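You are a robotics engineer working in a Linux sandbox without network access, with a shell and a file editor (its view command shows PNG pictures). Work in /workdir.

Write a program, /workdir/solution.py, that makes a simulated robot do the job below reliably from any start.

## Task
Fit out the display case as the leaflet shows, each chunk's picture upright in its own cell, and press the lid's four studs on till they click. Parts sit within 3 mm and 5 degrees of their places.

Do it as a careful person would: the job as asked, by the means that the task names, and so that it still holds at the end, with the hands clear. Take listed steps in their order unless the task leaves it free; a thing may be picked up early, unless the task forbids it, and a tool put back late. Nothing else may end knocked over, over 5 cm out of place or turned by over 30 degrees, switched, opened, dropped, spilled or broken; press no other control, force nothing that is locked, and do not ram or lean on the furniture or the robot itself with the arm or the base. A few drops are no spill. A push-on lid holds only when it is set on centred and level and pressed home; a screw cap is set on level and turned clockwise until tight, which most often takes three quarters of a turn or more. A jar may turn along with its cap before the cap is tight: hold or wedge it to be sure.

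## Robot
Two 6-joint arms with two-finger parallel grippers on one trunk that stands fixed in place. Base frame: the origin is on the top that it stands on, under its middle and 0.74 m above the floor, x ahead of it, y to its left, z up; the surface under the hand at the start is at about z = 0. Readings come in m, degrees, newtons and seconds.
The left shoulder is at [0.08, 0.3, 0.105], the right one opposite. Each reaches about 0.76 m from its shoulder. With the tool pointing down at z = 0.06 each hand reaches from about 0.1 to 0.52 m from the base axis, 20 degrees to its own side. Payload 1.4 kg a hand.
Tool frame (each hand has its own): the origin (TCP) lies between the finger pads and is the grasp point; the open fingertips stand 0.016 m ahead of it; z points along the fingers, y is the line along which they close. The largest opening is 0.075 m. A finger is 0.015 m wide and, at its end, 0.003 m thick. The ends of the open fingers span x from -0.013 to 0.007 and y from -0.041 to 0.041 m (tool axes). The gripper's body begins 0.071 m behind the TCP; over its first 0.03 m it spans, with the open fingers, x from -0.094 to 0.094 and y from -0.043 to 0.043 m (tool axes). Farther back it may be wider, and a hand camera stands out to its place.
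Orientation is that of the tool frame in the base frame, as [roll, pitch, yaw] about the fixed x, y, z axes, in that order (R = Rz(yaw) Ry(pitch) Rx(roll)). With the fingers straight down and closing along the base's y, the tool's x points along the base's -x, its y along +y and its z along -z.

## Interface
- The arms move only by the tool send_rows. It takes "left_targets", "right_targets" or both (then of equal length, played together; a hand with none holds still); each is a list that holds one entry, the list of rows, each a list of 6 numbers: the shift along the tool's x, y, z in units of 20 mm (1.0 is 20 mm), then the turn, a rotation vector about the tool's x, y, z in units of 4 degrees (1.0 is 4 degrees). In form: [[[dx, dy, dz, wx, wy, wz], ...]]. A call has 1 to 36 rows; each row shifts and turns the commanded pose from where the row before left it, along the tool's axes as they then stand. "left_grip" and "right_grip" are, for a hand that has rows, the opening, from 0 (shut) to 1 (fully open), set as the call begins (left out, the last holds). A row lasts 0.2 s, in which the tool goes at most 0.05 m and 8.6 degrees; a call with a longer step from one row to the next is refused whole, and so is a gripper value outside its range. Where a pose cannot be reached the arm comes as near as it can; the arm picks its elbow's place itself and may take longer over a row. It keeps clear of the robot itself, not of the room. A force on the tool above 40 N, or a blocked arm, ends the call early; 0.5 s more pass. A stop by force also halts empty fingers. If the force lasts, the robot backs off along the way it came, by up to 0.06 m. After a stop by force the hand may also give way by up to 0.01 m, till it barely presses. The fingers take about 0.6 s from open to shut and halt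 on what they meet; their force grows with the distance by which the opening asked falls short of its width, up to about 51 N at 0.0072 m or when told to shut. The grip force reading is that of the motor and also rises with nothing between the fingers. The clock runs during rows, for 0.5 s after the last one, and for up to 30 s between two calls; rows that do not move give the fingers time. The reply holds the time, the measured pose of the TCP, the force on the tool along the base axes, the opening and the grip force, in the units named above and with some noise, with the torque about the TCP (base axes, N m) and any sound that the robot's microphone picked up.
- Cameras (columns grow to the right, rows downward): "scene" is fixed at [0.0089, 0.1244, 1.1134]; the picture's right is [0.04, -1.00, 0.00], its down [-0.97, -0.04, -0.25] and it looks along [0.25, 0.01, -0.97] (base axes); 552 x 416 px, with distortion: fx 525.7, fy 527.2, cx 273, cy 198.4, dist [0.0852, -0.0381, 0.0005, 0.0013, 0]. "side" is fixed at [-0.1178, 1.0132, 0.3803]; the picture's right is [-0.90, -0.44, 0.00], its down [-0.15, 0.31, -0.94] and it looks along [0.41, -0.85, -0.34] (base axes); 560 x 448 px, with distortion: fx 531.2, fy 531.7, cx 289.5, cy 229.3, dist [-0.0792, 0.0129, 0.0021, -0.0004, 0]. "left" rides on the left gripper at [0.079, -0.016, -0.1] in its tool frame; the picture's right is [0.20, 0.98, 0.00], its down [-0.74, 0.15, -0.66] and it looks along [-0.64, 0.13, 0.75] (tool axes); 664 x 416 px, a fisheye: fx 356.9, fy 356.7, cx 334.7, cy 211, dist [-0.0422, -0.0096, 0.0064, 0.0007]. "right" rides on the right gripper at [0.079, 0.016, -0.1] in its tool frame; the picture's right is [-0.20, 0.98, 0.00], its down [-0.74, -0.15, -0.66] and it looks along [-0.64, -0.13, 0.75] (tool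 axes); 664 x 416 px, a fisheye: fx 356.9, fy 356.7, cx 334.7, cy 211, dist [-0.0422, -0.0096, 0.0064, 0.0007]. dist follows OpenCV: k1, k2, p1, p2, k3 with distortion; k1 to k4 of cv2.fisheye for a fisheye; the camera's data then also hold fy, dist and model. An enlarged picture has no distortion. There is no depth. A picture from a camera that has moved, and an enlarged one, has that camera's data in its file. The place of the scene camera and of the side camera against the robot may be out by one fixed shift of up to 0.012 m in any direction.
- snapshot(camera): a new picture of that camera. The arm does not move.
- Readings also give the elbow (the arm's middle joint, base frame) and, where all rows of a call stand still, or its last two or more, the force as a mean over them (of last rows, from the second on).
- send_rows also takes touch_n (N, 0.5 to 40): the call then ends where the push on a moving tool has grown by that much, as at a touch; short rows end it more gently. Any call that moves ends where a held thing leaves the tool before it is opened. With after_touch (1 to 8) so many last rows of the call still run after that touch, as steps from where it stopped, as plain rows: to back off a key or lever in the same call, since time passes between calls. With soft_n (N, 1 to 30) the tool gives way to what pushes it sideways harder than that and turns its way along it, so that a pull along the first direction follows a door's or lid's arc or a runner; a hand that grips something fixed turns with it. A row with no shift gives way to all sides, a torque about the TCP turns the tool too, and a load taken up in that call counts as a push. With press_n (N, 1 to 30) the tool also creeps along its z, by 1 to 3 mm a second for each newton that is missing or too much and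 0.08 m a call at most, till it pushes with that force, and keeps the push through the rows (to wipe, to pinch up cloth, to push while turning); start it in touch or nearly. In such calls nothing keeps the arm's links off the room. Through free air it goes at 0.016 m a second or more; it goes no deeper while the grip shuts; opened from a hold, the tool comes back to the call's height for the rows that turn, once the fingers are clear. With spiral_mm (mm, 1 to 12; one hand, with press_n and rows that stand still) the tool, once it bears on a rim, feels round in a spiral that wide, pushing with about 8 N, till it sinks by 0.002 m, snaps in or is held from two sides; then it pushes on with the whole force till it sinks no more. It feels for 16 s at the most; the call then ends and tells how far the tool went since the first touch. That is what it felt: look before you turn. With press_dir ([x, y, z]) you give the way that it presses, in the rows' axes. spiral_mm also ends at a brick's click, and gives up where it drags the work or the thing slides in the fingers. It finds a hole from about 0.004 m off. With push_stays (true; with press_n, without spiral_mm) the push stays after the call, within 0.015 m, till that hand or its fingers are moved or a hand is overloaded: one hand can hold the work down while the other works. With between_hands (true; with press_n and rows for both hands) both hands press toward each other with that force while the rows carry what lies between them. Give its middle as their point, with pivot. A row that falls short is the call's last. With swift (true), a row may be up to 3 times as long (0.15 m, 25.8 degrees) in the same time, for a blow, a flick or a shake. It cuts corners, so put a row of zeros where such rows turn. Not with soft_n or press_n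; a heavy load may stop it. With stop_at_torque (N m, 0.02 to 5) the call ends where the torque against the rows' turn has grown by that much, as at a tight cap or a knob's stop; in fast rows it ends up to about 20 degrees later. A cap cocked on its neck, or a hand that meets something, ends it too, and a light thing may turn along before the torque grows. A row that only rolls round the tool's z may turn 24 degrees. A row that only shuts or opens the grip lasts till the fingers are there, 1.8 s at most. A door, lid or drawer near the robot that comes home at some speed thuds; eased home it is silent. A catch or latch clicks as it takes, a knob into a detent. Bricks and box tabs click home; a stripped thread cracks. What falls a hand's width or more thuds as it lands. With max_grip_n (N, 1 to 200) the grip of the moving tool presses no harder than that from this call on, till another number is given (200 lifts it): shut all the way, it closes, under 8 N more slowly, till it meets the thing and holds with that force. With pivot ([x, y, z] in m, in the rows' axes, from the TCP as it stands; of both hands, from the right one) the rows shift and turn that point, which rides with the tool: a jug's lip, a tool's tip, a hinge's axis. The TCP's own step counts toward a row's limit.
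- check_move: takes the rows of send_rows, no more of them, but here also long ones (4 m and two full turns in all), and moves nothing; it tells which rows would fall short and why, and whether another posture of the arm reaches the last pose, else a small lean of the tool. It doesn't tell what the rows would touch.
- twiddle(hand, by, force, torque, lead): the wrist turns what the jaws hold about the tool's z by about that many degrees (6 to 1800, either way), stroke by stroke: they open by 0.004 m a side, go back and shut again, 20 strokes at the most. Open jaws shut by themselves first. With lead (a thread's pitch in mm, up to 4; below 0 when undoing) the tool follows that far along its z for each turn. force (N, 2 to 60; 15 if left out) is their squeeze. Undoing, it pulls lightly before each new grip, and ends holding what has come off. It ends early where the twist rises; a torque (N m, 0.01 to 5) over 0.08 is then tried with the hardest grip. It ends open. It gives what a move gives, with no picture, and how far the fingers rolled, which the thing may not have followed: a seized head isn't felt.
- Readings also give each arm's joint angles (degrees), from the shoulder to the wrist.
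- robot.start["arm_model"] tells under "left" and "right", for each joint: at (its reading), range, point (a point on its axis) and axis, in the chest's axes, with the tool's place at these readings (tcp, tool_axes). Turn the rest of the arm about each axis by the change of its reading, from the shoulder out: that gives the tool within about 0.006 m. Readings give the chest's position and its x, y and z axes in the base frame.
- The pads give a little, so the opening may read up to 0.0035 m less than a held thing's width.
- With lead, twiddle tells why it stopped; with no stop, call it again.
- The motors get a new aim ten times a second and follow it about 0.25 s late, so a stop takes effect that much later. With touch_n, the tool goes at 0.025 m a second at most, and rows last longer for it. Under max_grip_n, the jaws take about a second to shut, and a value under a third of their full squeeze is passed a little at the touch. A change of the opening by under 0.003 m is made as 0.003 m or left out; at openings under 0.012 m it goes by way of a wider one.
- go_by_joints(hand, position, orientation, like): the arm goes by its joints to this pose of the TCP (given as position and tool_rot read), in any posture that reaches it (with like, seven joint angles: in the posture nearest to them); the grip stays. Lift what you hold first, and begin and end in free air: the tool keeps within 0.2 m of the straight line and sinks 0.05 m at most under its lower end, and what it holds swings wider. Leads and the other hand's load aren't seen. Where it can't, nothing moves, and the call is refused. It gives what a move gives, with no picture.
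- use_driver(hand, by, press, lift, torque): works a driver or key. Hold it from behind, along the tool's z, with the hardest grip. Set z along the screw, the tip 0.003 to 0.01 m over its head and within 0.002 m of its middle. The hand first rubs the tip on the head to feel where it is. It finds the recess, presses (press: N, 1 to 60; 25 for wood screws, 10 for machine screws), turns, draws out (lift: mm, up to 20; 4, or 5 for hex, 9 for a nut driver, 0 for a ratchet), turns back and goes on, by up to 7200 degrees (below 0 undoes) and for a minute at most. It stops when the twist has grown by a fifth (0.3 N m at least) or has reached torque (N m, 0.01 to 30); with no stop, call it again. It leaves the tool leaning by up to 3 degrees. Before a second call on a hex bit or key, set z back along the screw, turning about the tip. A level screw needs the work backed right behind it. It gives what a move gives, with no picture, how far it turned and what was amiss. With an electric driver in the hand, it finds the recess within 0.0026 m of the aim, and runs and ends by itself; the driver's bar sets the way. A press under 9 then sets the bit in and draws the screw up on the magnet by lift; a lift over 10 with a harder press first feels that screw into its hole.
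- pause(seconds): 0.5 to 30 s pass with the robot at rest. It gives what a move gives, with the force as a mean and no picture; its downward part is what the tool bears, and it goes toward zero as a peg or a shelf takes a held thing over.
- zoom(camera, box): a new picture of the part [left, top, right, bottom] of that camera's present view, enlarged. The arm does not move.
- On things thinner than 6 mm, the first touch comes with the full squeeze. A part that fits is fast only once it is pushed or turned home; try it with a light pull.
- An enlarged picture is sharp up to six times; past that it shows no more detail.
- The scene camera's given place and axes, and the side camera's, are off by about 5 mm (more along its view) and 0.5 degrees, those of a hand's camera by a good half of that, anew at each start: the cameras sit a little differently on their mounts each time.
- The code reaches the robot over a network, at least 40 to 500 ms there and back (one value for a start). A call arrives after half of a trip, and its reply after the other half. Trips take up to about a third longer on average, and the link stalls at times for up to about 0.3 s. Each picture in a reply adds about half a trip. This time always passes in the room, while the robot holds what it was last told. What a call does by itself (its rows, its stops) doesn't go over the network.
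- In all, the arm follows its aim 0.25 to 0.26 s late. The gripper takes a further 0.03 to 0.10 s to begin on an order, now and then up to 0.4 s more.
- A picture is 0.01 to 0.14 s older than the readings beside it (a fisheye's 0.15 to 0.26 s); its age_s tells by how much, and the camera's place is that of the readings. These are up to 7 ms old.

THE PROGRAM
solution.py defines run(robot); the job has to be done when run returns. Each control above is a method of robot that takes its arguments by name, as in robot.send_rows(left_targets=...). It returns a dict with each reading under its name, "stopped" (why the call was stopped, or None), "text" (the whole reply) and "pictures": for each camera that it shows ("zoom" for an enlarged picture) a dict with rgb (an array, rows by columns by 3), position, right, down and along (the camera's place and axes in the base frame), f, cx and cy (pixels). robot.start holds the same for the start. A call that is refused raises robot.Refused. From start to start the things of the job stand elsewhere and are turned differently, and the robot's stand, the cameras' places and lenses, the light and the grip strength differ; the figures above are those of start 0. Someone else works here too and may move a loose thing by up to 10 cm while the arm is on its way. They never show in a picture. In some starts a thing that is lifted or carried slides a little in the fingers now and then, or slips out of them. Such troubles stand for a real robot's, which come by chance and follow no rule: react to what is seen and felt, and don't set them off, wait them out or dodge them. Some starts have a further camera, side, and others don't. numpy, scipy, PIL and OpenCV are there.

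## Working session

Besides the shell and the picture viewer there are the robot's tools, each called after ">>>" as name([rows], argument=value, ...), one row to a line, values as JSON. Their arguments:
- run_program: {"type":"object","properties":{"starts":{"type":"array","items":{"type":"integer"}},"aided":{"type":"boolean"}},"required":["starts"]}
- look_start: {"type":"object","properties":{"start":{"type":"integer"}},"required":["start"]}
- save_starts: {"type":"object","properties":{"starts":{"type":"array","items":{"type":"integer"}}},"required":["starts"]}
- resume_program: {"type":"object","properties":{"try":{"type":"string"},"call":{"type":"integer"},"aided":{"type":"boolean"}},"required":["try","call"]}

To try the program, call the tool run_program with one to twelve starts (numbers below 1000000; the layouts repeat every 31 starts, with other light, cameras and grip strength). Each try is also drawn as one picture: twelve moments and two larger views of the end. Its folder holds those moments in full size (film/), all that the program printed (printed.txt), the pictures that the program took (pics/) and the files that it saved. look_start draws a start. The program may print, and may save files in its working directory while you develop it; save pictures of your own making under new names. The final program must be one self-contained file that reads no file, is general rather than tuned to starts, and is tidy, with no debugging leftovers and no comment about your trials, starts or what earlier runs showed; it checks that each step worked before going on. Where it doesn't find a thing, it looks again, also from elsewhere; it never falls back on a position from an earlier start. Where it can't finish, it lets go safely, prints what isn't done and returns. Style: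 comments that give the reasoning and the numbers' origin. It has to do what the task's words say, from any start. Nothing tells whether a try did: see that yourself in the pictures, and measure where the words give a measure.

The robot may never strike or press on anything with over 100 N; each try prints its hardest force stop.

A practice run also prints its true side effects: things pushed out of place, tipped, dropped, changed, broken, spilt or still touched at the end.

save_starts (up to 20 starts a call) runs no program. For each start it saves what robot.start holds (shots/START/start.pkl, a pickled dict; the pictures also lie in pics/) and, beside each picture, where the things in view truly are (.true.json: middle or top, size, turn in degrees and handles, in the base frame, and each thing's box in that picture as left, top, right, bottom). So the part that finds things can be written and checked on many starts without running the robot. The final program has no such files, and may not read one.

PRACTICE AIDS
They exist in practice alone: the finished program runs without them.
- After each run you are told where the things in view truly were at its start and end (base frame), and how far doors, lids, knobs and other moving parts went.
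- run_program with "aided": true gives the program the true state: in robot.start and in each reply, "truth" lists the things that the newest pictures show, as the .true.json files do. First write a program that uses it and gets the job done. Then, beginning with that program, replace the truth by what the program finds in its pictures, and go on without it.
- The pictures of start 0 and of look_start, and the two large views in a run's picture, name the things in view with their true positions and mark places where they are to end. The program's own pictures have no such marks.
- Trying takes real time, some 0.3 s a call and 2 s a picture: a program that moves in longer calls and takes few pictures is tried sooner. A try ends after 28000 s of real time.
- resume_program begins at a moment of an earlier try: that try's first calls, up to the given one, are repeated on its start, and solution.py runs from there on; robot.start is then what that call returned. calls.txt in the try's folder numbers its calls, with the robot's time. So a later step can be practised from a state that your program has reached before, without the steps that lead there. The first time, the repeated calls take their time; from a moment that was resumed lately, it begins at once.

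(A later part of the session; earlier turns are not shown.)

```bash
cd /workdir && ls && wc -l src/*.py && cat src/90_job.py
```

```text
batch.py
cal1.py
cal2.py
cal3.py
cal4.py
cal5.py
cal6.py
cal7.py
cal8.py
cal9.py
calib.py
crop.py
dev.py
ed.py
exp
f0.py
f1.py
f2.py
f3.py
f4.py
fake.py
fits.py
g1.py
k1.py
k2.py
k3.py
k4.py
k5.py
lg.sh
mont.py
ortho.py
pics
refit.py
reg.pkl
reg.py
runs
shots
sm.sh
solution.py
src
st.py
start0
studfit.py
tab.py
v
why.py
    99 src/10_geom.py
    80 src/20_picture.py
   205 src/30_shapes.py
   228 src/40_models.py
   157 src/45_find.py
    55 src/50_kin.py
    68 src/55_hand.py
    90 src/60_belief.py
   154 src/65_arm.py
   319 src/70_room.py
   100 src/80_parts.py
   490 src/90_job.py
  2045 total
# ---------------------------------------------------------------- the job

class Job(Room):
    def __init__(self, robot):
        super().__init__(robot)
        self.case = case = Case(self.belief, "case", None)
        self.leaflet, self.rack = Leaflet(self.belief, "leaflet", LEAFLET), Rack(self.belief, "rack", None)
        self.dividers = [LongDivider("long divider", LONG_DIVIDER, case, pose(FLOOR * UP))]
        self.dividers += [ShortDivider(f"short divider {k + 1}", SHORT_DIVIDER, case,
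                                       standing(x * CELL_PITCH, 0, np.pi / 2, FLOOR)) for k, x in enumerate((0, -1, 1))]
        self.chunks = [ChunkPart(f"{colour} chunk", Chunk(colour), case,
                                 standing((k % 4 - 1.5) * CELL_PITCH, (0.5 - k // 4) * ROW_PITCH, 0, FLOOR))
                       for k, colour in enumerate(CHUNKS)]
        self.lid, self.studs = LidPart("lid", LID, case, pose(RIM * UP)), []
        for k, place in enumerate(PINS):
            pin = Pin(self.belief, "pin", PIN)
            pin.reset(case, pose(place), spread(0.2 * MM, 0.1 * DEG))
            self.studs.append(Stud(f"stud {k + 1}", STUD, pin, pose(LID_THICKNESS * UP)))
        self.parts = self.dividers + self.chunks + [self.lid] + self.studs      # in the leaflet's order
        for divider, seat in zip(self.dividers, RACK_SEATS):
            divider.reset(self.rack, seat, spread([1.0 * MM, 0.3 * MM, 0.3 * MM], [1.0 * DEG, 0.1 * DEG, 0.2 * DEG]))
        self.regroup()
        self.things = [self.case, self.leaflet, self.rack] + self.parts
        self.front_known = False

    def regroup(self):
        """A divider that is not being dealt with counts as a part of the rack or case that it stands in."""
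        for holder, shape in (self.rack, rack_shape), (self.case, case_shape):
            holder.shape = shape([(d.shape, d.local) for d in self.dividers if d.parent is holder and not d.known])

    # ---- finding things

    def survey(self):
        for arm in self.arms:
            self.calibrate_camera(arm)
        picture = self.overview()
        self.search([thing for thing in self.things if thing not in self.dividers], picture)
        if self.case.known:
            self.read_nameplate(picture)

    def search(self, wanted, picture, area=TABLE):
        """Find these things in a picture and, as long as any is missing, through the hands' cameras."""
        unseen = from_above(picture, 0, 0.04, np.clip(area, *self.mat))[0].reshape(-1, 3)
        for _ in range(10):
            wanted = [thing for thing in wanted if not self.find(thing, picture, area)]
            if not wanted or not len(unseen):
                break
            picture, shown = self.look_from_elsewhere(unseen)
            if picture is None:
                break
            unseen = unseen[~shown]
        return not wanted

    def read_nameplate(self, picture):
        """Settle which long side is the front, if either shows well: the brass plate is yellower than the wood beside it."""
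        picture.T, eye = self.cameras[picture.camera].T, (inverse(self.case.T) @ picture.T)[:3, 3]
        side = np.sign(eye[1])
        x = np.r_[np.arange(-38, 39, 2), np.arange(55, 94, 2), np.arange(-93, -54, 2)]
        points = carry(self.case.T, box(x, [72 * side], (14, 17, 20)))
        uv = picture.pixel(points)
        shows = picture.inside(uv) & ~self.hidden(picture.camera, points, self.solids([self.case], self.arms))
        plate = np.repeat(np.abs(x) < 45, 3)
        if unit(eye - [0, 0.072 * side, 0])[1] * side < 0.3 or min(shows[plate].mean(), shows[~plate].mean()) < 0.3:
            return
        blue = tint(picture.sample(uv))[:, 1]
        yellower = np.median(blue[shows & ~plate]) - np.median(blue[shows & plate])
        trace("nameplate", picture.camera, side, yellower)
        self.front_known = yellower > 0.25 or abs(yellower) < 0.08
        if self.front_known and (yellower > 0.25) == (side > 0):
            self.case.local = self.case.local @ HALF_TURN
            self.belief.loosen(self.case, np.zeros((6, 6)), [-1, -1, 1, -1, -1, 1])

    def find_front(self):
        points = box(range(-75, 76, 15), (-72, 72), (17,))
        for _ in range(4):
            if self.front_known:
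                return
            picture, shown = self.look_from_elsewhere(carry(self.case.T, points), np.outer(np.sign(points[:, 1]), self.case.T[:3, 1]))
            if picture is None:
                break
            if self.track(self.case, picture):
                self.read_nameplate(picture)
                points = points[~shown]
            else:
                self.find_again(self.case)
        if not self.front_known:
            raise Setback("the nameplate was not seen")

    def track(self, thing, picture):
        """Measure a thing where it is expected, or else a good way around there."""
        return self.measure(thing, picture, *(spread([size, size, 0], [0, 0, size / thing.shape.radius])
                                              for size in (0.3 * MM, 8 * MM)))

    def find_again(self, thing):
        """Look for a thing that is not where it was: nearby first, then all over the table."""
        near = thing.T[:2, 3] + np.array([[-1], [1]]) * (0.15 + thing.reach)
        corners = block(near[:, 0], near[:, 1], (0, 0.04))
        for arm in self.arms:
            if not arm.load:
                self.park(arm, block(np.linspace(*near[:, 0], 9), np.linspace(*near[:, 1], 9), (0,)))
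        if not self.search([thing], self.close_up("scene", corners), near) and not self.search([thing], self.sharp_scene()):
            raise Setback(f"the {thing.name} was not found")

    def sight(self, thing, picture):
        """Measure a thing on the table from the hand. If it has been moved, find it and have the step planned anew."""
        expected = thing.T
        if not self.track(thing, picture):
            near = thing.T[:2, 3] + np.array([[-1], [1]]) * (0.15 + thing.reach)
            if not self.find(thing, picture, near):
                self.find_again(thing)
                raise Setback(f"the {thing.name} was not where it had been")
        if length(apart(expected, thing.T)[:3]) > 0.025:
            raise Setback(f"the {thing.name} was not where it had been")

    # ---- choosing hand and grip

    def rate(self, part, arm, at, rise, gap):
        """For each grip, the cost of holding the part with it at this pose and of getting there from above."""
        T = at @ part.grips
        cost = arm.strain(T) + arm.strain(over(T, rise)) + arm.strain(T + pose(rise * UP) - np.eye(4)) / 9
        able = np.flatnonzero(np.isfinite(cost))
        for poses, least, plenty in ((T, 0.3 * MM, 3 * MM), (over(T, rise), 3 * MM, 0.02)) if len(able) else ():
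            room = self.clearance(arm, joints_for(arm.side, poses[able]), gap, without=[part], other_arm=False)
            cost[able] += np.where(room > least, 2 * np.maximum(1 - room / plenty, 0) ** 2, np.inf)
        return cost

    def rise_of(self, part):
        return part.depth if part.parent is part.site else 0.02 if part.shape.radius > 0.05 else 0.004

    def plan(self, part):
        """The hand and grip to take a part with, and the spot on the table to bring it to first if no
        grip serves both where it lies and at its seat: from there it is taken anew, by either hand."""
        taking = np.array([self.rate(part, arm, part.T, self.rise_of(part), self.opening_for(part)) for arm in self.arms])
        seating = np.array([self.seat_costs(part, arm) for arm in self.arms])
        direct = taking + seating + 1.5 * part.costs
        k, g = np.unravel_index(direct.argmin(), direct.shape)
        best = direct.min(), self.arms[k], part.grips[g], None
        detour = 2.5
        if best[0] > detour and np.isfinite(taking.min() + seating.min()):
            first, second = taking + part.costs, seating + 1.5 * part.costs
            spots, crowding = self.free_spots(part)
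            reach = np.full((len(spots),) + taking.shape, np.inf)
            for k, arm in enumerate(self.arms):
                useful = (first[k] < first.min() + 1.0) | (second[k] < second.min() + 1.0)
                reach[:, k, useful] = arm.strain(spots[:, None] @ part.grips[useful])
            rough = (reach + first).min((1, 2)) + (reach + second).min((1, 2)) + crowding
            for count, s in enumerate(np.argsort(rough)[:150]):
                if rough[s] + detour >= best[0] or (count > 8 and best[0] < rough[s] + detour + 0.5):
                    break
                there = np.array([self.rate(part, arm, spots[s], 0.02, part.opening) for arm in self.arms])
                k, g = np.unravel_index((there + first).argmin(), first.shape)
                cost = (there + first).min() + (there + second).min() + crowding[s] + detour
                if cost < best[0]:
                    best = cost, self.arms[k], part.grips[g], spots[s]
        trace("plan", part.name, "at", part.T[:3, 3], "cost %.2f direct %.2f" % (best[0], direct.min()), best[1].side, "tilt %.0f" % (180 - lean_of(best[2]) / DEG), None if best[3] is None else best[3][:2, 3])
        if not np.isfinite(best[0]):
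            raise Setback(f"no hand can bring the {part.name} to its seat")
        return best[1:]

    def opening_for(self, part):
        return part.width[1] + 1 * MM if part.parent is self.case else part.opening

    def seat_costs(self, part, arm):
        gap = part.width[1] + 1 * MM
        if part in self.studs:      # round, so of a grip only the tilt matters here
            costs = self.rate(part, arm, part.site.T @ part.seat, part.depth, gap).reshape(len(part.seats), -1)
            return np.tile(costs.min(0), len(costs))
        return np.min([self.rate(part, arm, self.case.T @ seat, part.depth, gap) for seat in part.seats], 0)

    def free_spots(self, part):
        """Poses on the mat where a part could be put down, and a cost for being near other things or far off."""
        turns = range(0, 360, 30) if part not in self.studs else range(0, 360, 45)
        spots = np.array([standing(x, y, yaw * DEG) for x in np.arange(0.12, 0.5, 0.035)
                          for y in np.arange(-0.49, 0.6, 0.035) for yaw in turns])
        way = np.linalg.norm(spots[:, None, :2, 3] - [part.T[:2, 3], self.case.T[:2, 3]], axis=2)
        outline = np.vstack([part.shape.corners[::1 + len(part.shape.corners) // 16], part.shape.edges[::6, :3]])
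        outline = np.vstack([outline * [share, share, 1] for share in np.arange(1, 0, -0.035 / part.shape.radius)])
        points = outline @ spots[:, :3, :3].transpose(0, 2, 1) + spots[:, None, :3, 3]
        room = np.minimum(points[..., :2] - self.mat[0], self.mat[1] - points[..., :2]).min((1, 2))
        for shape, T in self.solids([part]):
            near = (room > 0.02) & (np.linalg.norm(spots[:, :3, 3] - carry(T, shape.middle), axis=1) < shape.radius + part.shape.radius + 0.05)
            room[near] = np.minimum(room[near], shape.clearance(T, points[near]).min(1))
        free = room > 0.02
        return spots[free], (np.maximum(1 - room / 0.05, 0) + 0.5 * way.sum(1))[free]

    # ---- taking and putting down

    def take(self, arm, part, grip):
        rise, opening = self.rise_of(part), self.opening_for(part)
        self.travel(arm, joints_for(arm.side, over(part.T @ grip, rise)), opening)
        self.sight_part(arm, part)
        # A second look with the fingertips just above the part leaves only a short way to go blind.
        T = part.T @ grip
        clear = part.shape.high[2] + 8 * MM - (grip[2, 3] - 0.016)
        near = shifted(T, min(rise, clear) * UP + max(clear - rise, 0) * T[:3, 2] / T[2, 2])
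        arm.move(near)
        self.sight_part(arm, part)
        if part in self.studs:
            self.track(part, self.close_up(arm.side, carry(part.T, STUD.corners)))
        T = part.T @ grip
        arm.move(shifted(T, min(rise, clear) * UP), T, step=0.008)
        if length(apart(arm.T, T)[:3]) > 1.2 * MM:
            arm.move(T)
        trace("at grasp", apart(arm.T, T) / U_)
        arm.grip(0)
        if not part.width[0] - 2 * MM < arm.gap < part.width[1] + 2 * MM:
            arm.grip(opening)
            arm.move(near, over(T, rise))
            part.loosen([5 * MM, 5 * MM, 0], [0, 0, 0.1])
            raise Setback(f"the fingers missed the {part.name}")
        part.ride_on(arm)
        part.settle_in(inverse(grip))
        arm.load, part.fitted = part, False
        arm.move(shifted(arm.T, rise * UP), over(arm.T, rise), step=0.012)

    def sight_part(self, arm, part):
        picture = self.picture(arm.side)
        if part.parent is self.belief:
            self.sight(part, picture)
        else:
            self.sight(self.rack if part.parent is self.rack else self.case, picture)
            if not self.track(part, picture):
                raise Setback(f"the {part.name} was not where it had been")

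    def see_load(self, arm, picture):
        """Measure how the part lies in the hand, where it may have slid."""
        part = arm.load
        own = adjoint(inverse(part.local))
        slides = [own @ spread(np.array([size, 0.1, size]) * MM, np.array([0.1, 1.2 * size, 0.1]) * DEG) @ own.T
                  for size in (0.5, 4)]
        if arm.gap < part.width[0] - 2 * MM or not self.measure(part, picture, *slides):
            raise Setback(f"the {part.name} is not in the hand as it was")
        trace("in hand", part.name, as_six(part.local) / U_)

    def put_down(self, arm, spot):
        part = arm.load
        self.travel(arm, joints_for(arm.side, over(spot @ inverse(part.local), 0.02)))
        with contextlib.suppress(Setback):
            self.see_load(arm, self.picture(arm.side))
        T = spot @ inverse(part.local)
        arm.move(shifted(T, 0.02 * UP), shifted(T, 3 * MM * UP), step=0.008, free=False)
        self.press(arm, 2)
        arm.grip(part.opening)
        arm.load = None
        part.stand(part.T, 2 * MM, 2 * MM / part.shape.radius)
        arm.move(shifted(T, 0.02 * UP), over(T, 0.02))

    def fetch(self, part):
        """Get a part into a hand that can bring it to its seat."""
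        for _ in range(4):
            arm, grip, spot = self.plan(part)
            self.take(arm, part, grip)
            if spot is None:
                return arm
            self.put_down(arm, spot)
        raise Setback(f"no grip on the {part.name} served")

    # ---- fitting

    def tool_at(self, part, seat, height=0.0):
        return part.site.T @ shifted(seat, height * UP) @ inverse(part.local)

    def off_seat(self, part, seat):
        """How far each corner of a part is from its place (n x 3, in the case's axes)."""
        return carry(inverse(part.site.T) @ part.T, part.shape.corners) - carry(seat, part.shape.corners)

    def see_both(self, arm):
        """Measure the case and the held part. A stud has but a millimetre to spare, so it and its pin are enlarged."""
        part, picture = arm.load, self.picture(arm.side)
        self.sight(self.case, picture)
        if part in self.studs:
            picture = self.close_up(arm.side, np.vstack([carry(T, STUD.corners) for T in (part.T, part.site.T)]))
            self.measure(part.site, picture, spread([MM, MM, 0], 0))
        self.see_load(arm, picture)

    def line_up(self, arm, seat, height, tolerance):
        """Hold the part that high over its seat, looking and correcting until it is within the tolerance."""
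        part = arm.load
        for attempt in range(6):
            arm.settle(self.tool_at(part, seat, height))
            self.see_both(arm)
            off = self.off_seat(part, seat)
            trace("line up", as_six(inverse(seat) @ inverse(part.site.T) @ part.T) / U_, np.abs(off[:, :2]).max() / MM)
            if np.abs(off[:, :2]).max() < tolerance * (1 + attempt / 4):
                return
        raise Setback(f"the {part.name} could not be lined up")

    def bring(self, arm):
        """Carry the held part to over the handiest of its seats."""
        part, costs = arm.load, []
        for seat in part.seats:
            T = np.array([self.tool_at(part, seat), over(self.tool_at(part, seat), part.depth)])
            costs.append(arm.strain(T).sum())
            if np.isfinite(costs[-1]):
                room = self.clearance(arm, joints_for(arm.side, T), arm.gap + 4 * MM, without=[part], other_arm=False)
                costs[-1] += 2 * (np.maximum(1 - room / [3 * MM, 0.02], 0) ** 2).sum()
        if min(costs) > 12:
            raise Setback(f"the {part.name} cannot be fitted as it is held")
        seat = part.seats[np.argmin(costs)]
        self.travel(arm, joints_for(arm.side, over(self.tool_at(part, seat), part.depth)))
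        self.see_both(arm)
        return seat

    def press(self, arm, force, commands=(), **options):
        down = arm.T[:3, :3].T @ -UP
        arm.send([*commands] + [arm.command] * (3 if commands else 7), press_n=force, press_dir=down.tolist(), **options)
        if force > 6:       # or else the joints would stay wound up, and spring when the fingers open
            self.press(arm, 1.5)

    def wiggle_in(self, arm, size, force):
        """Press lightly while the part's ends rub to and fro, ever wider, so that each finds its slot."""
        part, commands = arm.load, []
        held = arm.command @ part.local
        for k in range(30):
            sway = size * min((k + 4) / 18, 1, (30 - k) / 6)
            one, other, lengthwise = sway * np.sin(np.array([1.57, 1.1, 0.7]) * (k + 1))
            change = standing(0.5 * lengthwise, (one + other) / 2, (one - other) / (2 * part.shape.high[0]))
            commands.append(held @ change @ inverse(part.local))
        self.press(arm, force, commands)
        self.case.loosen([MM, MM, 0], [0, 0, 0.4 * DEG])

    def let_go(self, arm):
        part = arm.load
        arm.grip(arm.gap + 6 * MM if part in self.dividers + self.chunks else part.opening)
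        arm.load = None
        part.ride_on(part.site)
        part.loosen(MM, MM / part.shape.radius)
        arm.move(shifted(arm.T, part.depth * UP), over(arm.T, part.depth), step=0.012)

    def height_over(self, part, seat):
        return self.off_seat(part, seat)[:, 2].mean()

    def slot_in(self, arm, seat, depth):
        """For a divider, which goes that deep into its slots, and for the lid, which does so over its pins."""
        part = arm.load
        for size in 1.5, 2.5, 4:
            self.line_up(arm, seat, depth + 6 * MM, 1 * MM)
            arm.move(self.tool_at(part, seat, depth + 1.5 * MM), free=False)
            for _ in range(2):
                self.wiggle_in(arm, size * MM, 5)
                self.see_both(arm)
                trace("after wiggle", as_six(inverse(seat) @ inverse(self.case.T) @ part.T) / U_)
                if self.height_over(part, seat) < 2.5 * MM + depth / 5:
                    return self.press(arm, 12)
            arm.move(shifted(arm.T, (depth + 6 * MM - self.height_over(part, seat)) * UP))
        raise Setback(f"the {part.name} did not go down into its seat")

    def set_in(self, arm, seat):
        """Lower a chunk into its cell. If it drifts as it touches down, aim off by that and try again."""
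        part, drift = arm.load, np.zeros(3)
        arm.move(self.tool_at(part, seat, part.depth))
        self.see_both(arm)
        arm.move(self.tool_at(part, seat, part.depth), self.tool_at(part, seat, 6 * MM))
        for _ in range(3):
            self.line_up(arm, shifted(seat, -drift), 2.5 * MM, 1 * MM)
            self.press(arm, 2)
            self.see_both(arm)
            off = self.off_seat(part, seat) * [1, 1, 0]
            trace("down", as_six(inverse(seat) @ inverse(part.site.T) @ part.T) / U_)
            if np.abs(off).max() < 1.3 * MM:
                return
            drift += 0.6 * off.mean(0)

    def click_on(self, arm, seat):
        """On top of its pin a stud stands 8.5 mm over its seat; slipped over it, 4 mm."""
        stud, clicks = arm.load, arm.clicks
        for _ in range(3):
            arm.move(self.tool_at(stud, seat, 0.028))       # from this high, all of the pin shows
            self.see_both(arm)
            self.line_up(arm, seat, 0.013, 0.5 * MM)
            arm.move(self.tool_at(stud, seat, 0.010), free=False)
            self.press(arm, 3)
            trace("touch", as_six(inverse(seat) @ inverse(stud.site.T) @ stud.T) / U_)
            if self.height_over(stud, seat) > 5.5 * MM:
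                self.press(arm, 8, spiral_mm=3)
            trace("sought", as_six(inverse(seat) @ inverse(stud.site.T) @ stud.T) / U_)
            if self.height_over(stud, seat) < 5.8 * MM or arm.clicks > clicks:
                self.press(arm, 20)         # pushed much harder, it slides in the fingers
                stud.clicked = arm.clicks > clicks
                return
            arm.move(shifted(arm.T, 0.012 * UP))
        raise Setback(f"the {stud.name} did not go over its pin")

    def press_home(self, stud):
        """Press a stud that needs more than a grip can give with the shut fingertips, as upright as may be."""
        costs = np.array([self.rate(stud, arm, stud.site.T @ stud.seat, stud.depth, 0) + 3 * stud.costs for arm in self.arms])
        k, g = np.unravel_index(costs.argmin(), costs.shape)
        if np.isinf(costs[k, g]):
            raise Setback(f"no hand can press the {stud.name}")
        arm, R = self.arms[k], (stud.site.T @ stud.grips[g])[:3, :3]
        tip, clicks = np.array([np.clip(0.75 - 60 * R[2, 0], -4, 5), 0, 15.5]) * MM, arm.clicks      # their lowest point

        def tool(height):
            return pose(carry(stud.site.T @ stud.seat, (0.016 + height) * UP) - R @ tip, R)

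        self.travel(arm, joints_for(arm.side, tool(0.03)), 0)
        self.sight_part(arm, stud)
        for _ in range(2):
            arm.settle(tool(9 * MM))
            self.sight(self.case, self.picture(arm.side))
        self.press(arm, 4)
        trace("thumb", apart(tool(0), arm.T) / U_)
        for leeway in 4 * MM, 7 * MM:
            if arm.clicks == clicks and length(apart(tool(2 * MM), arm.T)[:3]) < leeway:
                self.press(arm, 30)
        stud.clicked = arm.clicks > clicks
        arm.move(shifted(arm.T, 0.03 * UP))
        if not stud.clicked:
            raise Setback(f"the {stud.name} did not click")

    def place(self, part):
        if part in self.dividers and part.parent is self.rack:
            part.known = True
            self.regroup()
        if not part.known:
            self.find_again(part)
        arm = self.hand_of(part) if self.hand_of(part) in self.arms else self.fetch(part)
        seat = self.bring(arm)
        if part in self.chunks:
            self.set_in(arm, seat)
        elif part in self.studs:
            self.click_on(arm, seat)
        else:
            self.slot_in(arm, seat, PIN_TOP - RIM if part is self.lid else DIVIDER_HEIGHT)
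        self.let_go(arm)
        picture = self.picture(arm.side)
        self.sight(self.case, picture)
        # The hand has felt all but a chunk go home, so a poor view of them is no cause for doubt.
        seen = self.track(part, picture) or part not in self.chunks
        trace("left", self, part, seat)
        if not part.clicked and (not seen or (np.abs(self.off_seat(part, seat)) > part.tolerance).any()):
            raise Setback(f"the {part.name} does not sit in its place")
        part.fitted = True
        if part not in self.chunks:         # its seat holds it more exactly than it can be seen
            part.reset(part.site, seat, spread([0.3 * MM, 0.3 * MM, 2 * MM if part in self.studs else 0], 0.2 * DEG))
        if part in self.dividers:
            part.known = False
            self.regroup()

    def install(self, part):
        if not part.fitted and not part.clicked:
            self.place(part)
        if part in self.studs and not part.clicked:
            self.press_home(part)

    # ---- getting over setbacks

    def back_off(self):
        """Raise the hands, and note if one has lost what it held."""
        for arm in self.arms:
            if arm.load and arm.gap < arm.load.width[0] - 2 * MM:
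                arm.load.stand(arm.load.T, 0.1, 1.0)
                arm.load.known, arm.load = False, None
            if arm.T[2, 3] < CARRY_HEIGHT - 0.02:
                arm.move(shifted(arm.T, 0.03 * UP), over(arm.T, 0.03))

    def set_aside(self, arm):
        """Put down whatever a hand holds, on a free spot nearby."""
        part = arm.load
        spots, crowding = self.free_spots(part)
        T = spots @ inverse(part.local)
        cost = arm.strain(T) + arm.strain(over(T, 0.02)) + crowding
        for s in np.argsort(cost)[:min(200, np.isfinite(cost).sum())]:
            q = joints_for(arm.side, np.array([T[s], over(T[s], 0.02)]))
            if (self.clearance(arm, q, part.opening, without=[part], other_arm=False) > [0, 0.015]).all():
                return self.put_down(arm, spots[s])
        raise Setback(f"there is no spot to put the {part.name} on")

    def persist(self, step, *args):
        """Try a step again after each setback; after every second one, with the part gripped anew."""
        for attempt in range(10):
            try:
                if attempt:
                    self.back_off()
                for arm in self.arms:
                    if arm.load and attempt % 2 == 0:
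                        self.set_aside(arm)
                return step(*args)
            except (Setback, self.robot.Refused) as setback:
                reason = str(setback)
                trace("setback", reason, self)
        raise Setback(reason)

    def work(self):
        self.persist(self.survey)
        self.persist(self.find_front)
        for part in self.parts:
            self.persist(self.install, part)
```

```bash
cd /workdir && cat sm.sh lg.sh && ./sm.sh 020
```

```text
#!/bin/bash
# sm.sh run-prefix : setbacks etc.
for d in runs/$1*; do echo "== $d $(tail -1 $d/log.txt | cut -c1-100)"; grep -h "SETBACK\|heard\|Error\|DONE\|stopped in${2:+\\|$2}" $d/log.txt | sed 's/  */ /g; s/send \(.\) .*gap [0-9.]*/\1/; s/; the commanded.*//; s/(the readings.*//' | cut -c1-150 | awk '{k=$0; sub(/^ *[0-9]+ [0-9]+ (SETBACK#[0-9]+)?/,"",k); if(k!=p)print; p=k}' | head -${3:-25}; done
#!/bin/bash
# lg.sh run from-pattern [n]
sed -n "/$2/,\$p" runs/$1/log.txt | grep -v "in hand\|^ *[~^]*$\|^    [a-z]" | sed 's/ sd .*//; s/  */ /g; s/_grip//' | cut -c1-${4:-170} | head -${3:-60}
== runs/020_start0 
 293 62 SETBACK#1 the long divider did not go down into its seat @ install place slot_in
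 294 63 SETBACK#2 the long divider cannot be fitted as it is held @ install place bring
 431 106 SETBACK#3 the long divider did not go down into its seat @ install place slot_in
 434 107 SETBACK#4 the long divider cannot be fitted as it is held @ install place bring
1215 436 l heard: snap
1303 468 l stopped in row 7 (left hand): it sank and bears again, or is held from two sides
1364 487 SETBACK#5 the case was not where it had been @ install place bring see_both sight
1450 505 SETBACK#6 the case was not where it had been @ install place click_on line_up see_both sight
1880 574 SETBACK#7 the stud 3 did not go over its pin @ install place click_on
2317 636 SETBACK#9 there is no spot to put the stud 3 on @ set_aside
2650 678 SETBACK#10 the stud 3 did not go over its pin @ install place click_on
2653 679 SETBACK#11 there is no spot to put the stud 3 on @ set_aside
2704 695 l stopped in row 4 (left hand): the force on the tool passed its limit at 41 N 
2704 695 SETBACK#12 the left arm was held up @ install place click_on move follow
2707 696 SETBACK#13 there is no spot to put the stud 3 on @ set_aside
2877 731 SETBACK#14 the stud 3 could not be lined up @ install place click_on line_up
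 try: Job(robot).work(); log('DONE')
== runs/020_start1 1573 589 DONE
 317 67 SETBACK#1 the long divider did not go down into its seat @ install place slot_in
 728 198 SETBACK#3 the red chunk was not where it had been @ install place fetch take sight_part sight
1275 459 l heard: snap
1380 502 r heard: snap
1503 558 SETBACK#4 the fingers missed the stud 4 @ install place fetch take
1561 585 l heard: snap
1573 589 DONE
== runs/020_start10 
 329 64 SETBACK#1 the long divider did not go down into its seat @ install place slot_in
 try: Job(robot).work(); log('DONE')
== runs/020_start11 1620 533 DONE
 344 66 SETBACK#1 the long divider did not go down into its seat @ install place slot_in
1245 396 SETBACK#3 no clear way for the right arm @ install place bring travel route
1407 451 l heard: snap
1620 533 DONE
== runs/020_start2 
 382 84 SETBACK#1 the long divider did not go down into its seat @ install place slot_in
1189 376 SETBACK#5 the right arm was held up @ install place fetch take move follow
 try: Job(robot).work(); log('DONE')
== runs/020_start3 1945 617 DONE
 334 63 SETBACK#1 the long divider did not go down into its seat @ install place slot_in
1662 517 l heard: snap
1945 617 DONE
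== runs/020_start4 1963 616 DONE
 600 80 SETBACK#1 the long divider did not go down into its seat @ install place slot_in
 844 172 SETBACK#2 the red chunk cannot be fitted as it is held @ install place bring
1568 466 l heard: snap
1878 583 SETBACK#4 the stud 4 could not be lined up @ install place click_on line_up
1956 614 l heard: snap
1963 616 DONE
== runs/020_start6 
 337 65 SETBACK#1 the long divider did not go down into its seat @ install place slot_in
 497 98 l stopped in row 18 (left hand): the held thing left the tool
 497 98 SETBACK#3 the left arm was held up @ set_aside put_down travel follow
 try: Job(robot).work(); log('DONE')
TypeError: 'NoneType' object is not callable
== runs/020_start8 1286 468 DONE
 987 364 l heard: snap
1286 468 DONE
== runs/020_start9 
 292 59 SETBACK#1 the long divider did not go down into its seat @ install place slot_in
 try: Job(robot).work(); log('DONE')
```

```bash
cd /workdir && cat src/10_geom.py src/20_picture.py src/30_shapes.py
```

```text
import contextlib
import copy
import functools
import itertools

import cv2
import numpy as np
from scipy.optimize import least_squares, linear_sum_assignment
from scipy.spatial import ConvexHull

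MM = 0.001
DEG = np.pi / 180
UP = np.array([0.0, 0.0, 1.0])


# ---------------------------------------------------------------- poses
# A pose is a 4 x 4 matrix; a small change of one is six numbers, shift then turn.

def turn(vector):
    return cv2.Rodrigues(np.asarray(vector, float))[0]


def turn_vector(R):
    return cv2.Rodrigues(np.ascontiguousarray(R))[0].ravel()


def pose(place=(0, 0, 0), R=None):
    T = np.eye(4)
    T[:3, 3] = place
    if R is not None:
        T[:3, :3] = R
    return T


def standing(x, y, yaw=0.0, z=0.0):
    """Pose of an upright thing."""
    return pose((x, y, z), turn(UP * yaw))


def yaw_of(T):
    return np.arctan2(T[1, 0], T[0, 0])


def lean_of(T):
    return np.arccos(np.clip(T[2, 2], -1, 1))


def wrap(angle):
    return (angle + np.pi) % (2 * np.pi) - np.pi


def inverse(T):
    return pose(-T[:3, :3].T @ T[:3, 3], T[:3, :3].T)


def carry(T, points):
    return np.asarray(points, float) @ T[:3, :3].T + T[:3, 3]


def shifted(T, by):
    return pose(T[:3, 3] + by, T[:3, :3])


def nudge(six):
    return pose(six[:3], turn(six[3:]))


def as_six(T):
    return np.r_[T[:3, 3], turn_vector(T[:3, :3])]


def apart(A, B):
    """Shift and turn, in the outer frame, that take pose A to pose B."""
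    return np.r_[B[:3, 3] - A[:3, 3], turn_vector(B[:3, :3] @ A[:3, :3].T)]


def advanced(T, six):
    return pose(T[:3, 3] + six[:3], turn(six[3:]) @ T[:3, :3])


def adjoint(T):
    """Takes a small change in T's own frame to the same change in the outer frame."""
    R = T[:3, :3]
    return np.block([[R, np.cross(T[:3, 3], R.T).T], [np.zeros((3, 3)), R]])


def spread(shift, angle):
    """Covariance of a pose from its standard deviations (one or three of each kind)."""
    return np.diag(np.r_[np.ones(3) * shift, np.ones(3) * angle] ** 2)


def unit(v):
    return v / (np.linalg.norm(v, axis=-1, keepdims=True) + 1e-12)


def length(v):
    return float(np.linalg.norm(v))


# ---------------------------------------------------------------- pictures

def tint(rgb):
    """Log red/green, log blue/green and log brightness: the light shifts these, but
    leaves the step between two neighbouring materials nearly the same."""
    v = np.log(np.maximum(rgb, 0) + 6.0)
    return np.stack([v[..., 0] - v[..., 1], v[..., 2] - v[..., 1], np.log(rgb.mean(-1) + 6.0)], -1)


class Picture:
    """A picture with its lens. Points are in the camera's frame; T is the camera's pose."""

    def __init__(self, data, camera=None):
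        self.camera, self.shows_arms = camera, True
        self.rgb = cv2.GaussianBlur(data["rgb"].astype(np.float32), (0, 0), 0.7)
        self.height, self.width = self.rgb.shape[:2]
        self.focal = np.array([data["f"], data.get("fy", data["f"])])
        self.centre = np.array([data["cx"], data["cy"]]) - 0.5      # given from the first pixel's corner
        self.model, self.dist = data.get("model"), data.get("dist")
        u, _, v = np.linalg.svd(np.c_[data["right"], data["down"], data["along"]])
        self.T = pose(data["position"], u @ v)

    def _bend(self, t):
        k, t2 = self.dist, t * t
        return 1 + t2 * (k[0] + t2 * (k[1] + t2 * (k[2] + t2 * k[3])))

    def _distort(self, ab):
        k, a, b = self.dist, ab[..., 0], ab[..., 1]
        r2 = np.minimum(a * a + b * b, 2.2)         # the polynomial folds back far outside the picture
        s = 1 + r2 * (k[0] + r2 * (k[1] + r2 * k[4]))
        return np.stack([a * s + 2 * k[2] * a * b + k[3] * (r2 + 2 * a * a),
                         b * s + k[2] * (r2 + 2 * b * b) + 2 * k[3] * a * b], -1)

    def project(self, X):
        X = np.asarray(X, float)
        if self.model == "fisheye":
            r = np.hypot(X[..., 0], X[..., 1]) + 1e-12
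            t = np.arctan2(r, X[..., 2])
            ab = X[..., :2] * (t * self._bend(t) / r)[..., None]
        else:
            ab = X[..., :2] / np.maximum(X[..., 2:], 1e-3)
            if self.model == "radial":
                ab = self._distort(ab)
        return ab * self.focal + self.centre

    def rays(self, uv):
        seen = (np.asarray(uv, float) - self.centre) / self.focal
        if self.model == "fisheye":
            t = r = np.linalg.norm(seen, axis=-1, keepdims=True) + 1e-12
            for _ in range(5):
                t = r / self._bend(t)
            return np.concatenate([seen / r * np.sin(t), np.cos(t)], -1)
        ab = seen
        if self.model == "radial":
            for _ in range(6):
                ab = ab + seen - self._distort(ab)
        return unit(np.concatenate([ab, np.ones_like(ab[..., :1])], -1))

    def pixel(self, points):
        """Where points of the room appear."""
        return self.project(carry(inverse(self.T), points))

    def on_level(self, uv, z):
        """The points of the room at height z that appear at these pixels."""
        d = self.rays(uv) @ self.T[:3, :3].T
        return self.T[:3, 3] + d * (z - self.T[2, 3]) / np.minimum(d[..., 2:], -1e-3)

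    def inside(self, uv, margin=4):
        ok = ((uv >= margin) & (uv <= np.array([self.width, self.height]) - 1 - margin)).all(-1)
        if self.model == "fisheye":                 # its corners are black
            ok &= np.linalg.norm(uv - self.centre, axis=-1) < 0.535 * self.width - margin
        return ok

    def sample(self, uv, image=None):
        grid = np.clip(uv, -1e4, 1e4).astype(np.float32).reshape(len(uv), -1, 2)
        image = self.rgb if image is None else image
        values = cv2.remap(image, grid, None, cv2.INTER_LINEAR, borderMode=cv2.BORDER_REPLICATE)
        return values.reshape(uv.shape[:-1] + image.shape[2:])


# ---------------------------------------------------------------- shapes and their fit to pictures

# Typical tint() of each material, sampled from enlarged pictures. Edges next to HIDING are not used.
MAT, WALNUT, FELT, PINE, BEECH, BRASS, PAPER, HIDING = range(8)
TINTS = np.array([[-0.24, -0.27, 4.35], [0.42, -0.28, 4.05], [0.14, -0.20, 5.00], [0.30, -0.46, 4.70],
                  [0.42, -0.45, 4.35], [0.10, -0.80, 4.20], [0.12, -0.08, 5.15], [0.05, 0.05, 3.90]])
# The same behind the lid's sheet, which lets half the light through and adds a grey of its own.
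HAZY = tint(0.5 * np.exp(np.insert(TINTS[:, :2], 1, 0, 1) + TINTS @ [[-1 / 3], [-1 / 3], [1]]) + [60, 60, 64])


def block(x, y, z):
    return np.array(list(itertools.product(x, y, z)), float)


def line(a, b, pitch=3 * MM):
    """Points along an edge, each with the edge's direction (n x 6)."""
    a, b = np.asarray(a, float), np.asarray(b, float)
    n = max(2, round(length(b - a) / pitch))
    return np.c_[a + np.outer((np.arange(n) + 0.5) / n, b - a), np.tile(unit(b - a), (n, 1))]


def loop(corners, pitch=3 * MM):
    return np.vstack([line(a, b, pitch) for a, b in zip(corners, np.roll(corners, -1, 0))])


def rectangle(half_x, half_y, z):
    return np.array([[half_x, half_y, z], [-half_x, half_y, z], [-half_x, -half_y, z], [half_x, -half_y, z]])


class Shape:
    """Convex pieces, each given as (corner points, material), and points along the edges.
    berth is how much further than from other things the arms stay away from it."""

    smear = 0.5         # pixels by which blur and gloss may make it look larger or smaller

    def __init__(self, pieces, edges=(), berth=0.0):
        self.berth = berth
        faces = [np.unique(ConvexHull(points).equations.round(7), axis=0) for points, _ in pieces]
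        most = max(map(len, faces))
        self.faces = np.array([np.vstack([f] + [f[:1]] * (most - len(f))) for f in faces])
        self.materials = np.array([material for _, material in pieces])
        self.corners = np.vstack([points for points, _ in pieces])
        self.low, self.high = self.corners.min(0), self.corners.max(0)
        self.middle, self.radius = (self.low + self.high) / 2, length(self.high - self.low) / 2
        self.edges = np.vstack(edges) if len(edges) else np.zeros((0, 6))

    def cast(self, T, rays):
        """Distance, material and face normal that rays from the camera meet; T is the shape's pose there."""
        normals = self.faces[..., :3]
        outside = (normals @ inverse(T)[:3, 3] + self.faces[..., 3])[..., None].astype(np.float32)
        slope = normals.astype(np.float32) @ (rays @ T[:3, :3]).T.astype(np.float32)
        at = -outside / np.where(slope == 0, 1e-12, slope)
        entering = np.where(slope < 0, at, -np.inf)
        enter, leave = entering.max(1), np.where(slope >= 0, at, np.inf).min(1)
        enter = np.where((enter < leave) & (enter > 0), enter, np.inf)
        piece, ray = enter.argmin(0), np.arange(len(rays))
        face = entering[piece, :, ray].argmax(1)
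        return enter[piece, ray], self.materials[piece], normals[piece, face] @ T[:3, :3].T

    def clearance(self, T, points):
        """A lower bound of each point's distance from the shape at pose T."""
        local = carry(inverse(T), points)
        distance = np.maximum(self.low - local, local - self.high).max(-1)
        near = distance < 0.07
        distance[near] = (self.faces[..., :3] @ local[near].T + self.faces[..., 3:]).max(1).min(0)
        return distance

    def edges_seen_from(self, eye):
        return self.edges

    def outline(self, picture, T, others):
        """Edge points that show in the picture: places, pixel normals, and the step in tint across each."""
        edges = self.edges_seen_from(inverse(T)[:3, 3])
        X, uv, normal = edge_pixels(picture, T, edges)
        keep = picture.inside(uv)
        edges, X, uv, normal = edges[keep], X[keep], uv[keep], normal[keep]
        scene = [(self, T)] + list(others)
        distance = np.linalg.norm(X, axis=1)
        near, one, face_one = cast(scene, picture.rays(uv - 1.5 * normal))
        far, two, face_two = cast(scene, picture.rays(uv + 1.5 * normal))
        crease = (face_one * face_two).sum(1) < 0.5
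        keep = (cast(scene, unit(X))[0] > distance - 1.5 * MM) & (one != HIDING) & (two != HIDING)
        hazy = behind_sheet(others, X)
        keep &= (one != two) | (crease & (one != MAT) & ~hazy)
        return edges[keep, :3], normal[keep], tint_step(one, two, hazy)[keep]

    def fit(self, picture, guess, cov, others):
        return fit_edges(picture, self, guess, cov, others)


def cast(scene, rays):
    """What rays meet first among (shape, pose) pairs; the mat where they meet nothing."""
    distance, material, normal = np.full(len(rays), np.inf), np.full(len(rays), MAT), np.zeros((len(rays), 3))
    for shape, T in scene:
        middle = carry(T, shape.middle)
        passing = np.flatnonzero(middle @ middle - np.maximum(rays @ middle, 0) ** 2 < shape.radius ** 2)
        if len(passing):
            d, m, n = shape.cast(T, rays[passing])
            nearer = d < distance[passing]
            met = passing[nearer]
            distance[met], material[met], normal[met] = d[nearer], m[nearer], n[nearer]
    return distance, material, normal


def behind_sheet(scene, X):
    hazy = np.zeros(len(X), bool)
    for shape, T in scene:
        if shape is LID:
            hazy = Shape.cast(LID, T, unit(X))[0] < np.linalg.norm(X, axis=1) - MM
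    return hazy


def tint_step(one, two, hazy):
    return np.where(hazy[:, None], 0.45 * (HAZY[two] - HAZY[one]), TINTS[two] - TINTS[one])      # it is shady there, too


def edge_pixels(picture, T, edges):
    X = carry(T, edges[:, :3])
    uv = picture.project(X)
    along = unit(picture.project(carry(T, edges[:, :3] + 1e-4 * edges[:, 3:6])) - uv)
    return X, uv, np.c_[-along[:, 1], along[:, 0]]


def find_steps(picture, uv, normal, step, reach, strip=2):
    """Along each normal, the places (pixels) where the colour changes, and how well each change
    matches the expected step in tint. Where no step is expected (a crease), any counts a little."""
    s = np.arange(-reach - 4.0, reach + 5.0)
    along = np.c_[-normal[:, 1], normal[:, 0]]
    track = uv[:, None] + s[:, None] * normal[:, None]
    profile = np.mean([picture.sample(track + k * along[:, None]) for k in range(-strip, strip + 1)], 0)
    slope = np.linalg.norm(profile[:, 2:] - profile[:, :-2], axis=2)
    before, here, after = slope[:, 2:-4], slope[:, 3:-3], slope[:, 4:-2]
    offset = s[4:-4] + np.clip(0.5 * (after - before) / np.maximum(2 * here - before - after, 1e-3), -0.5, 0.5)
    beside = tint((profile[:, :-2] + profile[:, 1:-1] + profile[:, 2:]) / 3)
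    change = np.clip(beside[:, 6:] - beside[:, :-6], [-1, -1, -0.5], [1, 1, 0.5])
    trust = 1 / np.array([0.08, 0.14, 0.45]) ** 2       # shade changes brightness most, red/green least
    size = (step ** 2 * trust).sum(1, keepdims=True)
    match = np.clip((change * (step * trust)[:, None]).sum(2) / np.maximum(size, 1e-9) / 0.7, 0, 1) ** 2
    match = np.where(size > 0, match, 0.4 * np.clip(np.abs(change[..., 2]) / 0.2, 0, 1) ** 2)
    strongest = cv2.dilate(here, np.ones((1, 7), np.uint8))
    peak = (here > before) & (here >= after) & (here > 0.5 * strongest) & picture.inside(track[:, 4:-4], 2)
    weight = match * peak
    best = np.argsort(-weight, axis=1)[:, :6]
    return np.take_along_axis(offset, best, 1), np.take_along_axis(weight, best, 1)


class Fit:
    """A shape's pose in a camera's frame, its covariance (own frame), what the picture alone
    tells (information, and pull away from the guess), and the share of edge points that were found."""

    def __init__(self, T, cov, information=None, pull=None, share=0.0, count=0):
        self.T, self.cov, self.information, self.pull = T, cov, information, pull
        self.share, self.count = share, count


def fit_edges(picture, shape, guess, cov, others=lambda T: (), rounds=4):
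    """Move a shape from a guessed pose (with covariance) until its edges lie on the picture's edges.
    others(T) lists the (shape, pose) pairs around it."""
    prior, T, open_cov = np.linalg.inv(cov), guess, cov
    trials = np.random.default_rng(0).standard_normal((3000, 6))
    for stage in range(rounds):
        X, normal, step = shape.outline(picture, T, others(T))
        if len(X) < 8:
            return Fit(guess, cov)
        uv = picture.project(carry(T, X))
        gradient = np.stack([((picture.project(carry(T, X + 1e-5 * e)) - uv) * normal).sum(1) / 1e-5 for e in np.eye(3)], 1)
        J = np.c_[gradient, np.cross(X, gradient)]
        width = np.sqrt(((J @ open_cov) * J).sum(1))
        offset, weight = find_steps(picture, uv, normal, step, int(np.clip(3 * width.max(), 5 if stage > 1 else 9, 70)))
        floor = np.maximum(0.6, 0.12 * MM * np.linalg.norm(gradient, axis=1))
        base = as_six(inverse(guess) @ T)
        x = np.zeros(6)
        if stage == 0 and np.median(width) > 1.5:
            x = search_edges(J, offset, weight, trials @ np.linalg.cholesky(cov).T, width, prior)
        for blur in (6, 4, 3, 2, 1.5, 1.2, 1, 1)[min(2 * stage, 4):]:
            sigma = (floor * blur)[:, None]
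            miss = offset - (J @ x)[:, None]
            p = weight * np.exp(-0.5 * (miss / sigma) ** 2)
            sure = p.sum(1) / (p.sum(1) + 0.12)
            target = (p * offset).sum(1) / (p.sum(1) + 1e-12)
            Jw = J * (sure / sigma[:, 0] ** 2)[:, None] * min(0.5, 30 / len(J))     # neighbours share their errors
            information = Jw.T @ J
            x = np.linalg.solve(information + prior, Jw.T @ target - prior @ base)
        T = T @ nudge(x)
        open_cov = np.linalg.inv(information + prior)
    found = np.minimum((weight * (np.abs(miss) < 2 * sigma)).sum(1) / 0.25, 1)
    return Fit(T, open_cov, information, (information + prior) @ as_six(inverse(guess) @ T),
               found.mean(), found.sum())


def search_edges(J, offset, weight, trials, width, prior):
    """Coarse to fine, the change of pose among many trials that brings most edge points near a step."""
    some = slice(None, None, max(1, len(J) // 200))
    J, offset, weight, width = J[some], offset[some], weight[some], width[some]
    grid, rows = np.arange(-80, 81), np.arange(len(J))
    best = np.zeros((1, 6))
    for scale in (1.3, 0.45, 0.18, 0.07):
        sigma = np.maximum(1.2, 0.25 * scale * width)[:, None, None]
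        table = (weight[..., None] * np.exp(-0.5 * ((offset[..., None] - grid) / sigma) ** 2)).max(1)
        x = np.vstack([best, best[np.arange(len(trials)) % len(best)] + scale * trials])
        score = table[rows, np.clip(np.rint(x @ J.T).astype(int), -80, 80) + 80].mean(1)
        best = x[np.argsort(0.002 * ((x @ prior) * x).sum(1) - score)[:20]]
    return best[0]
```

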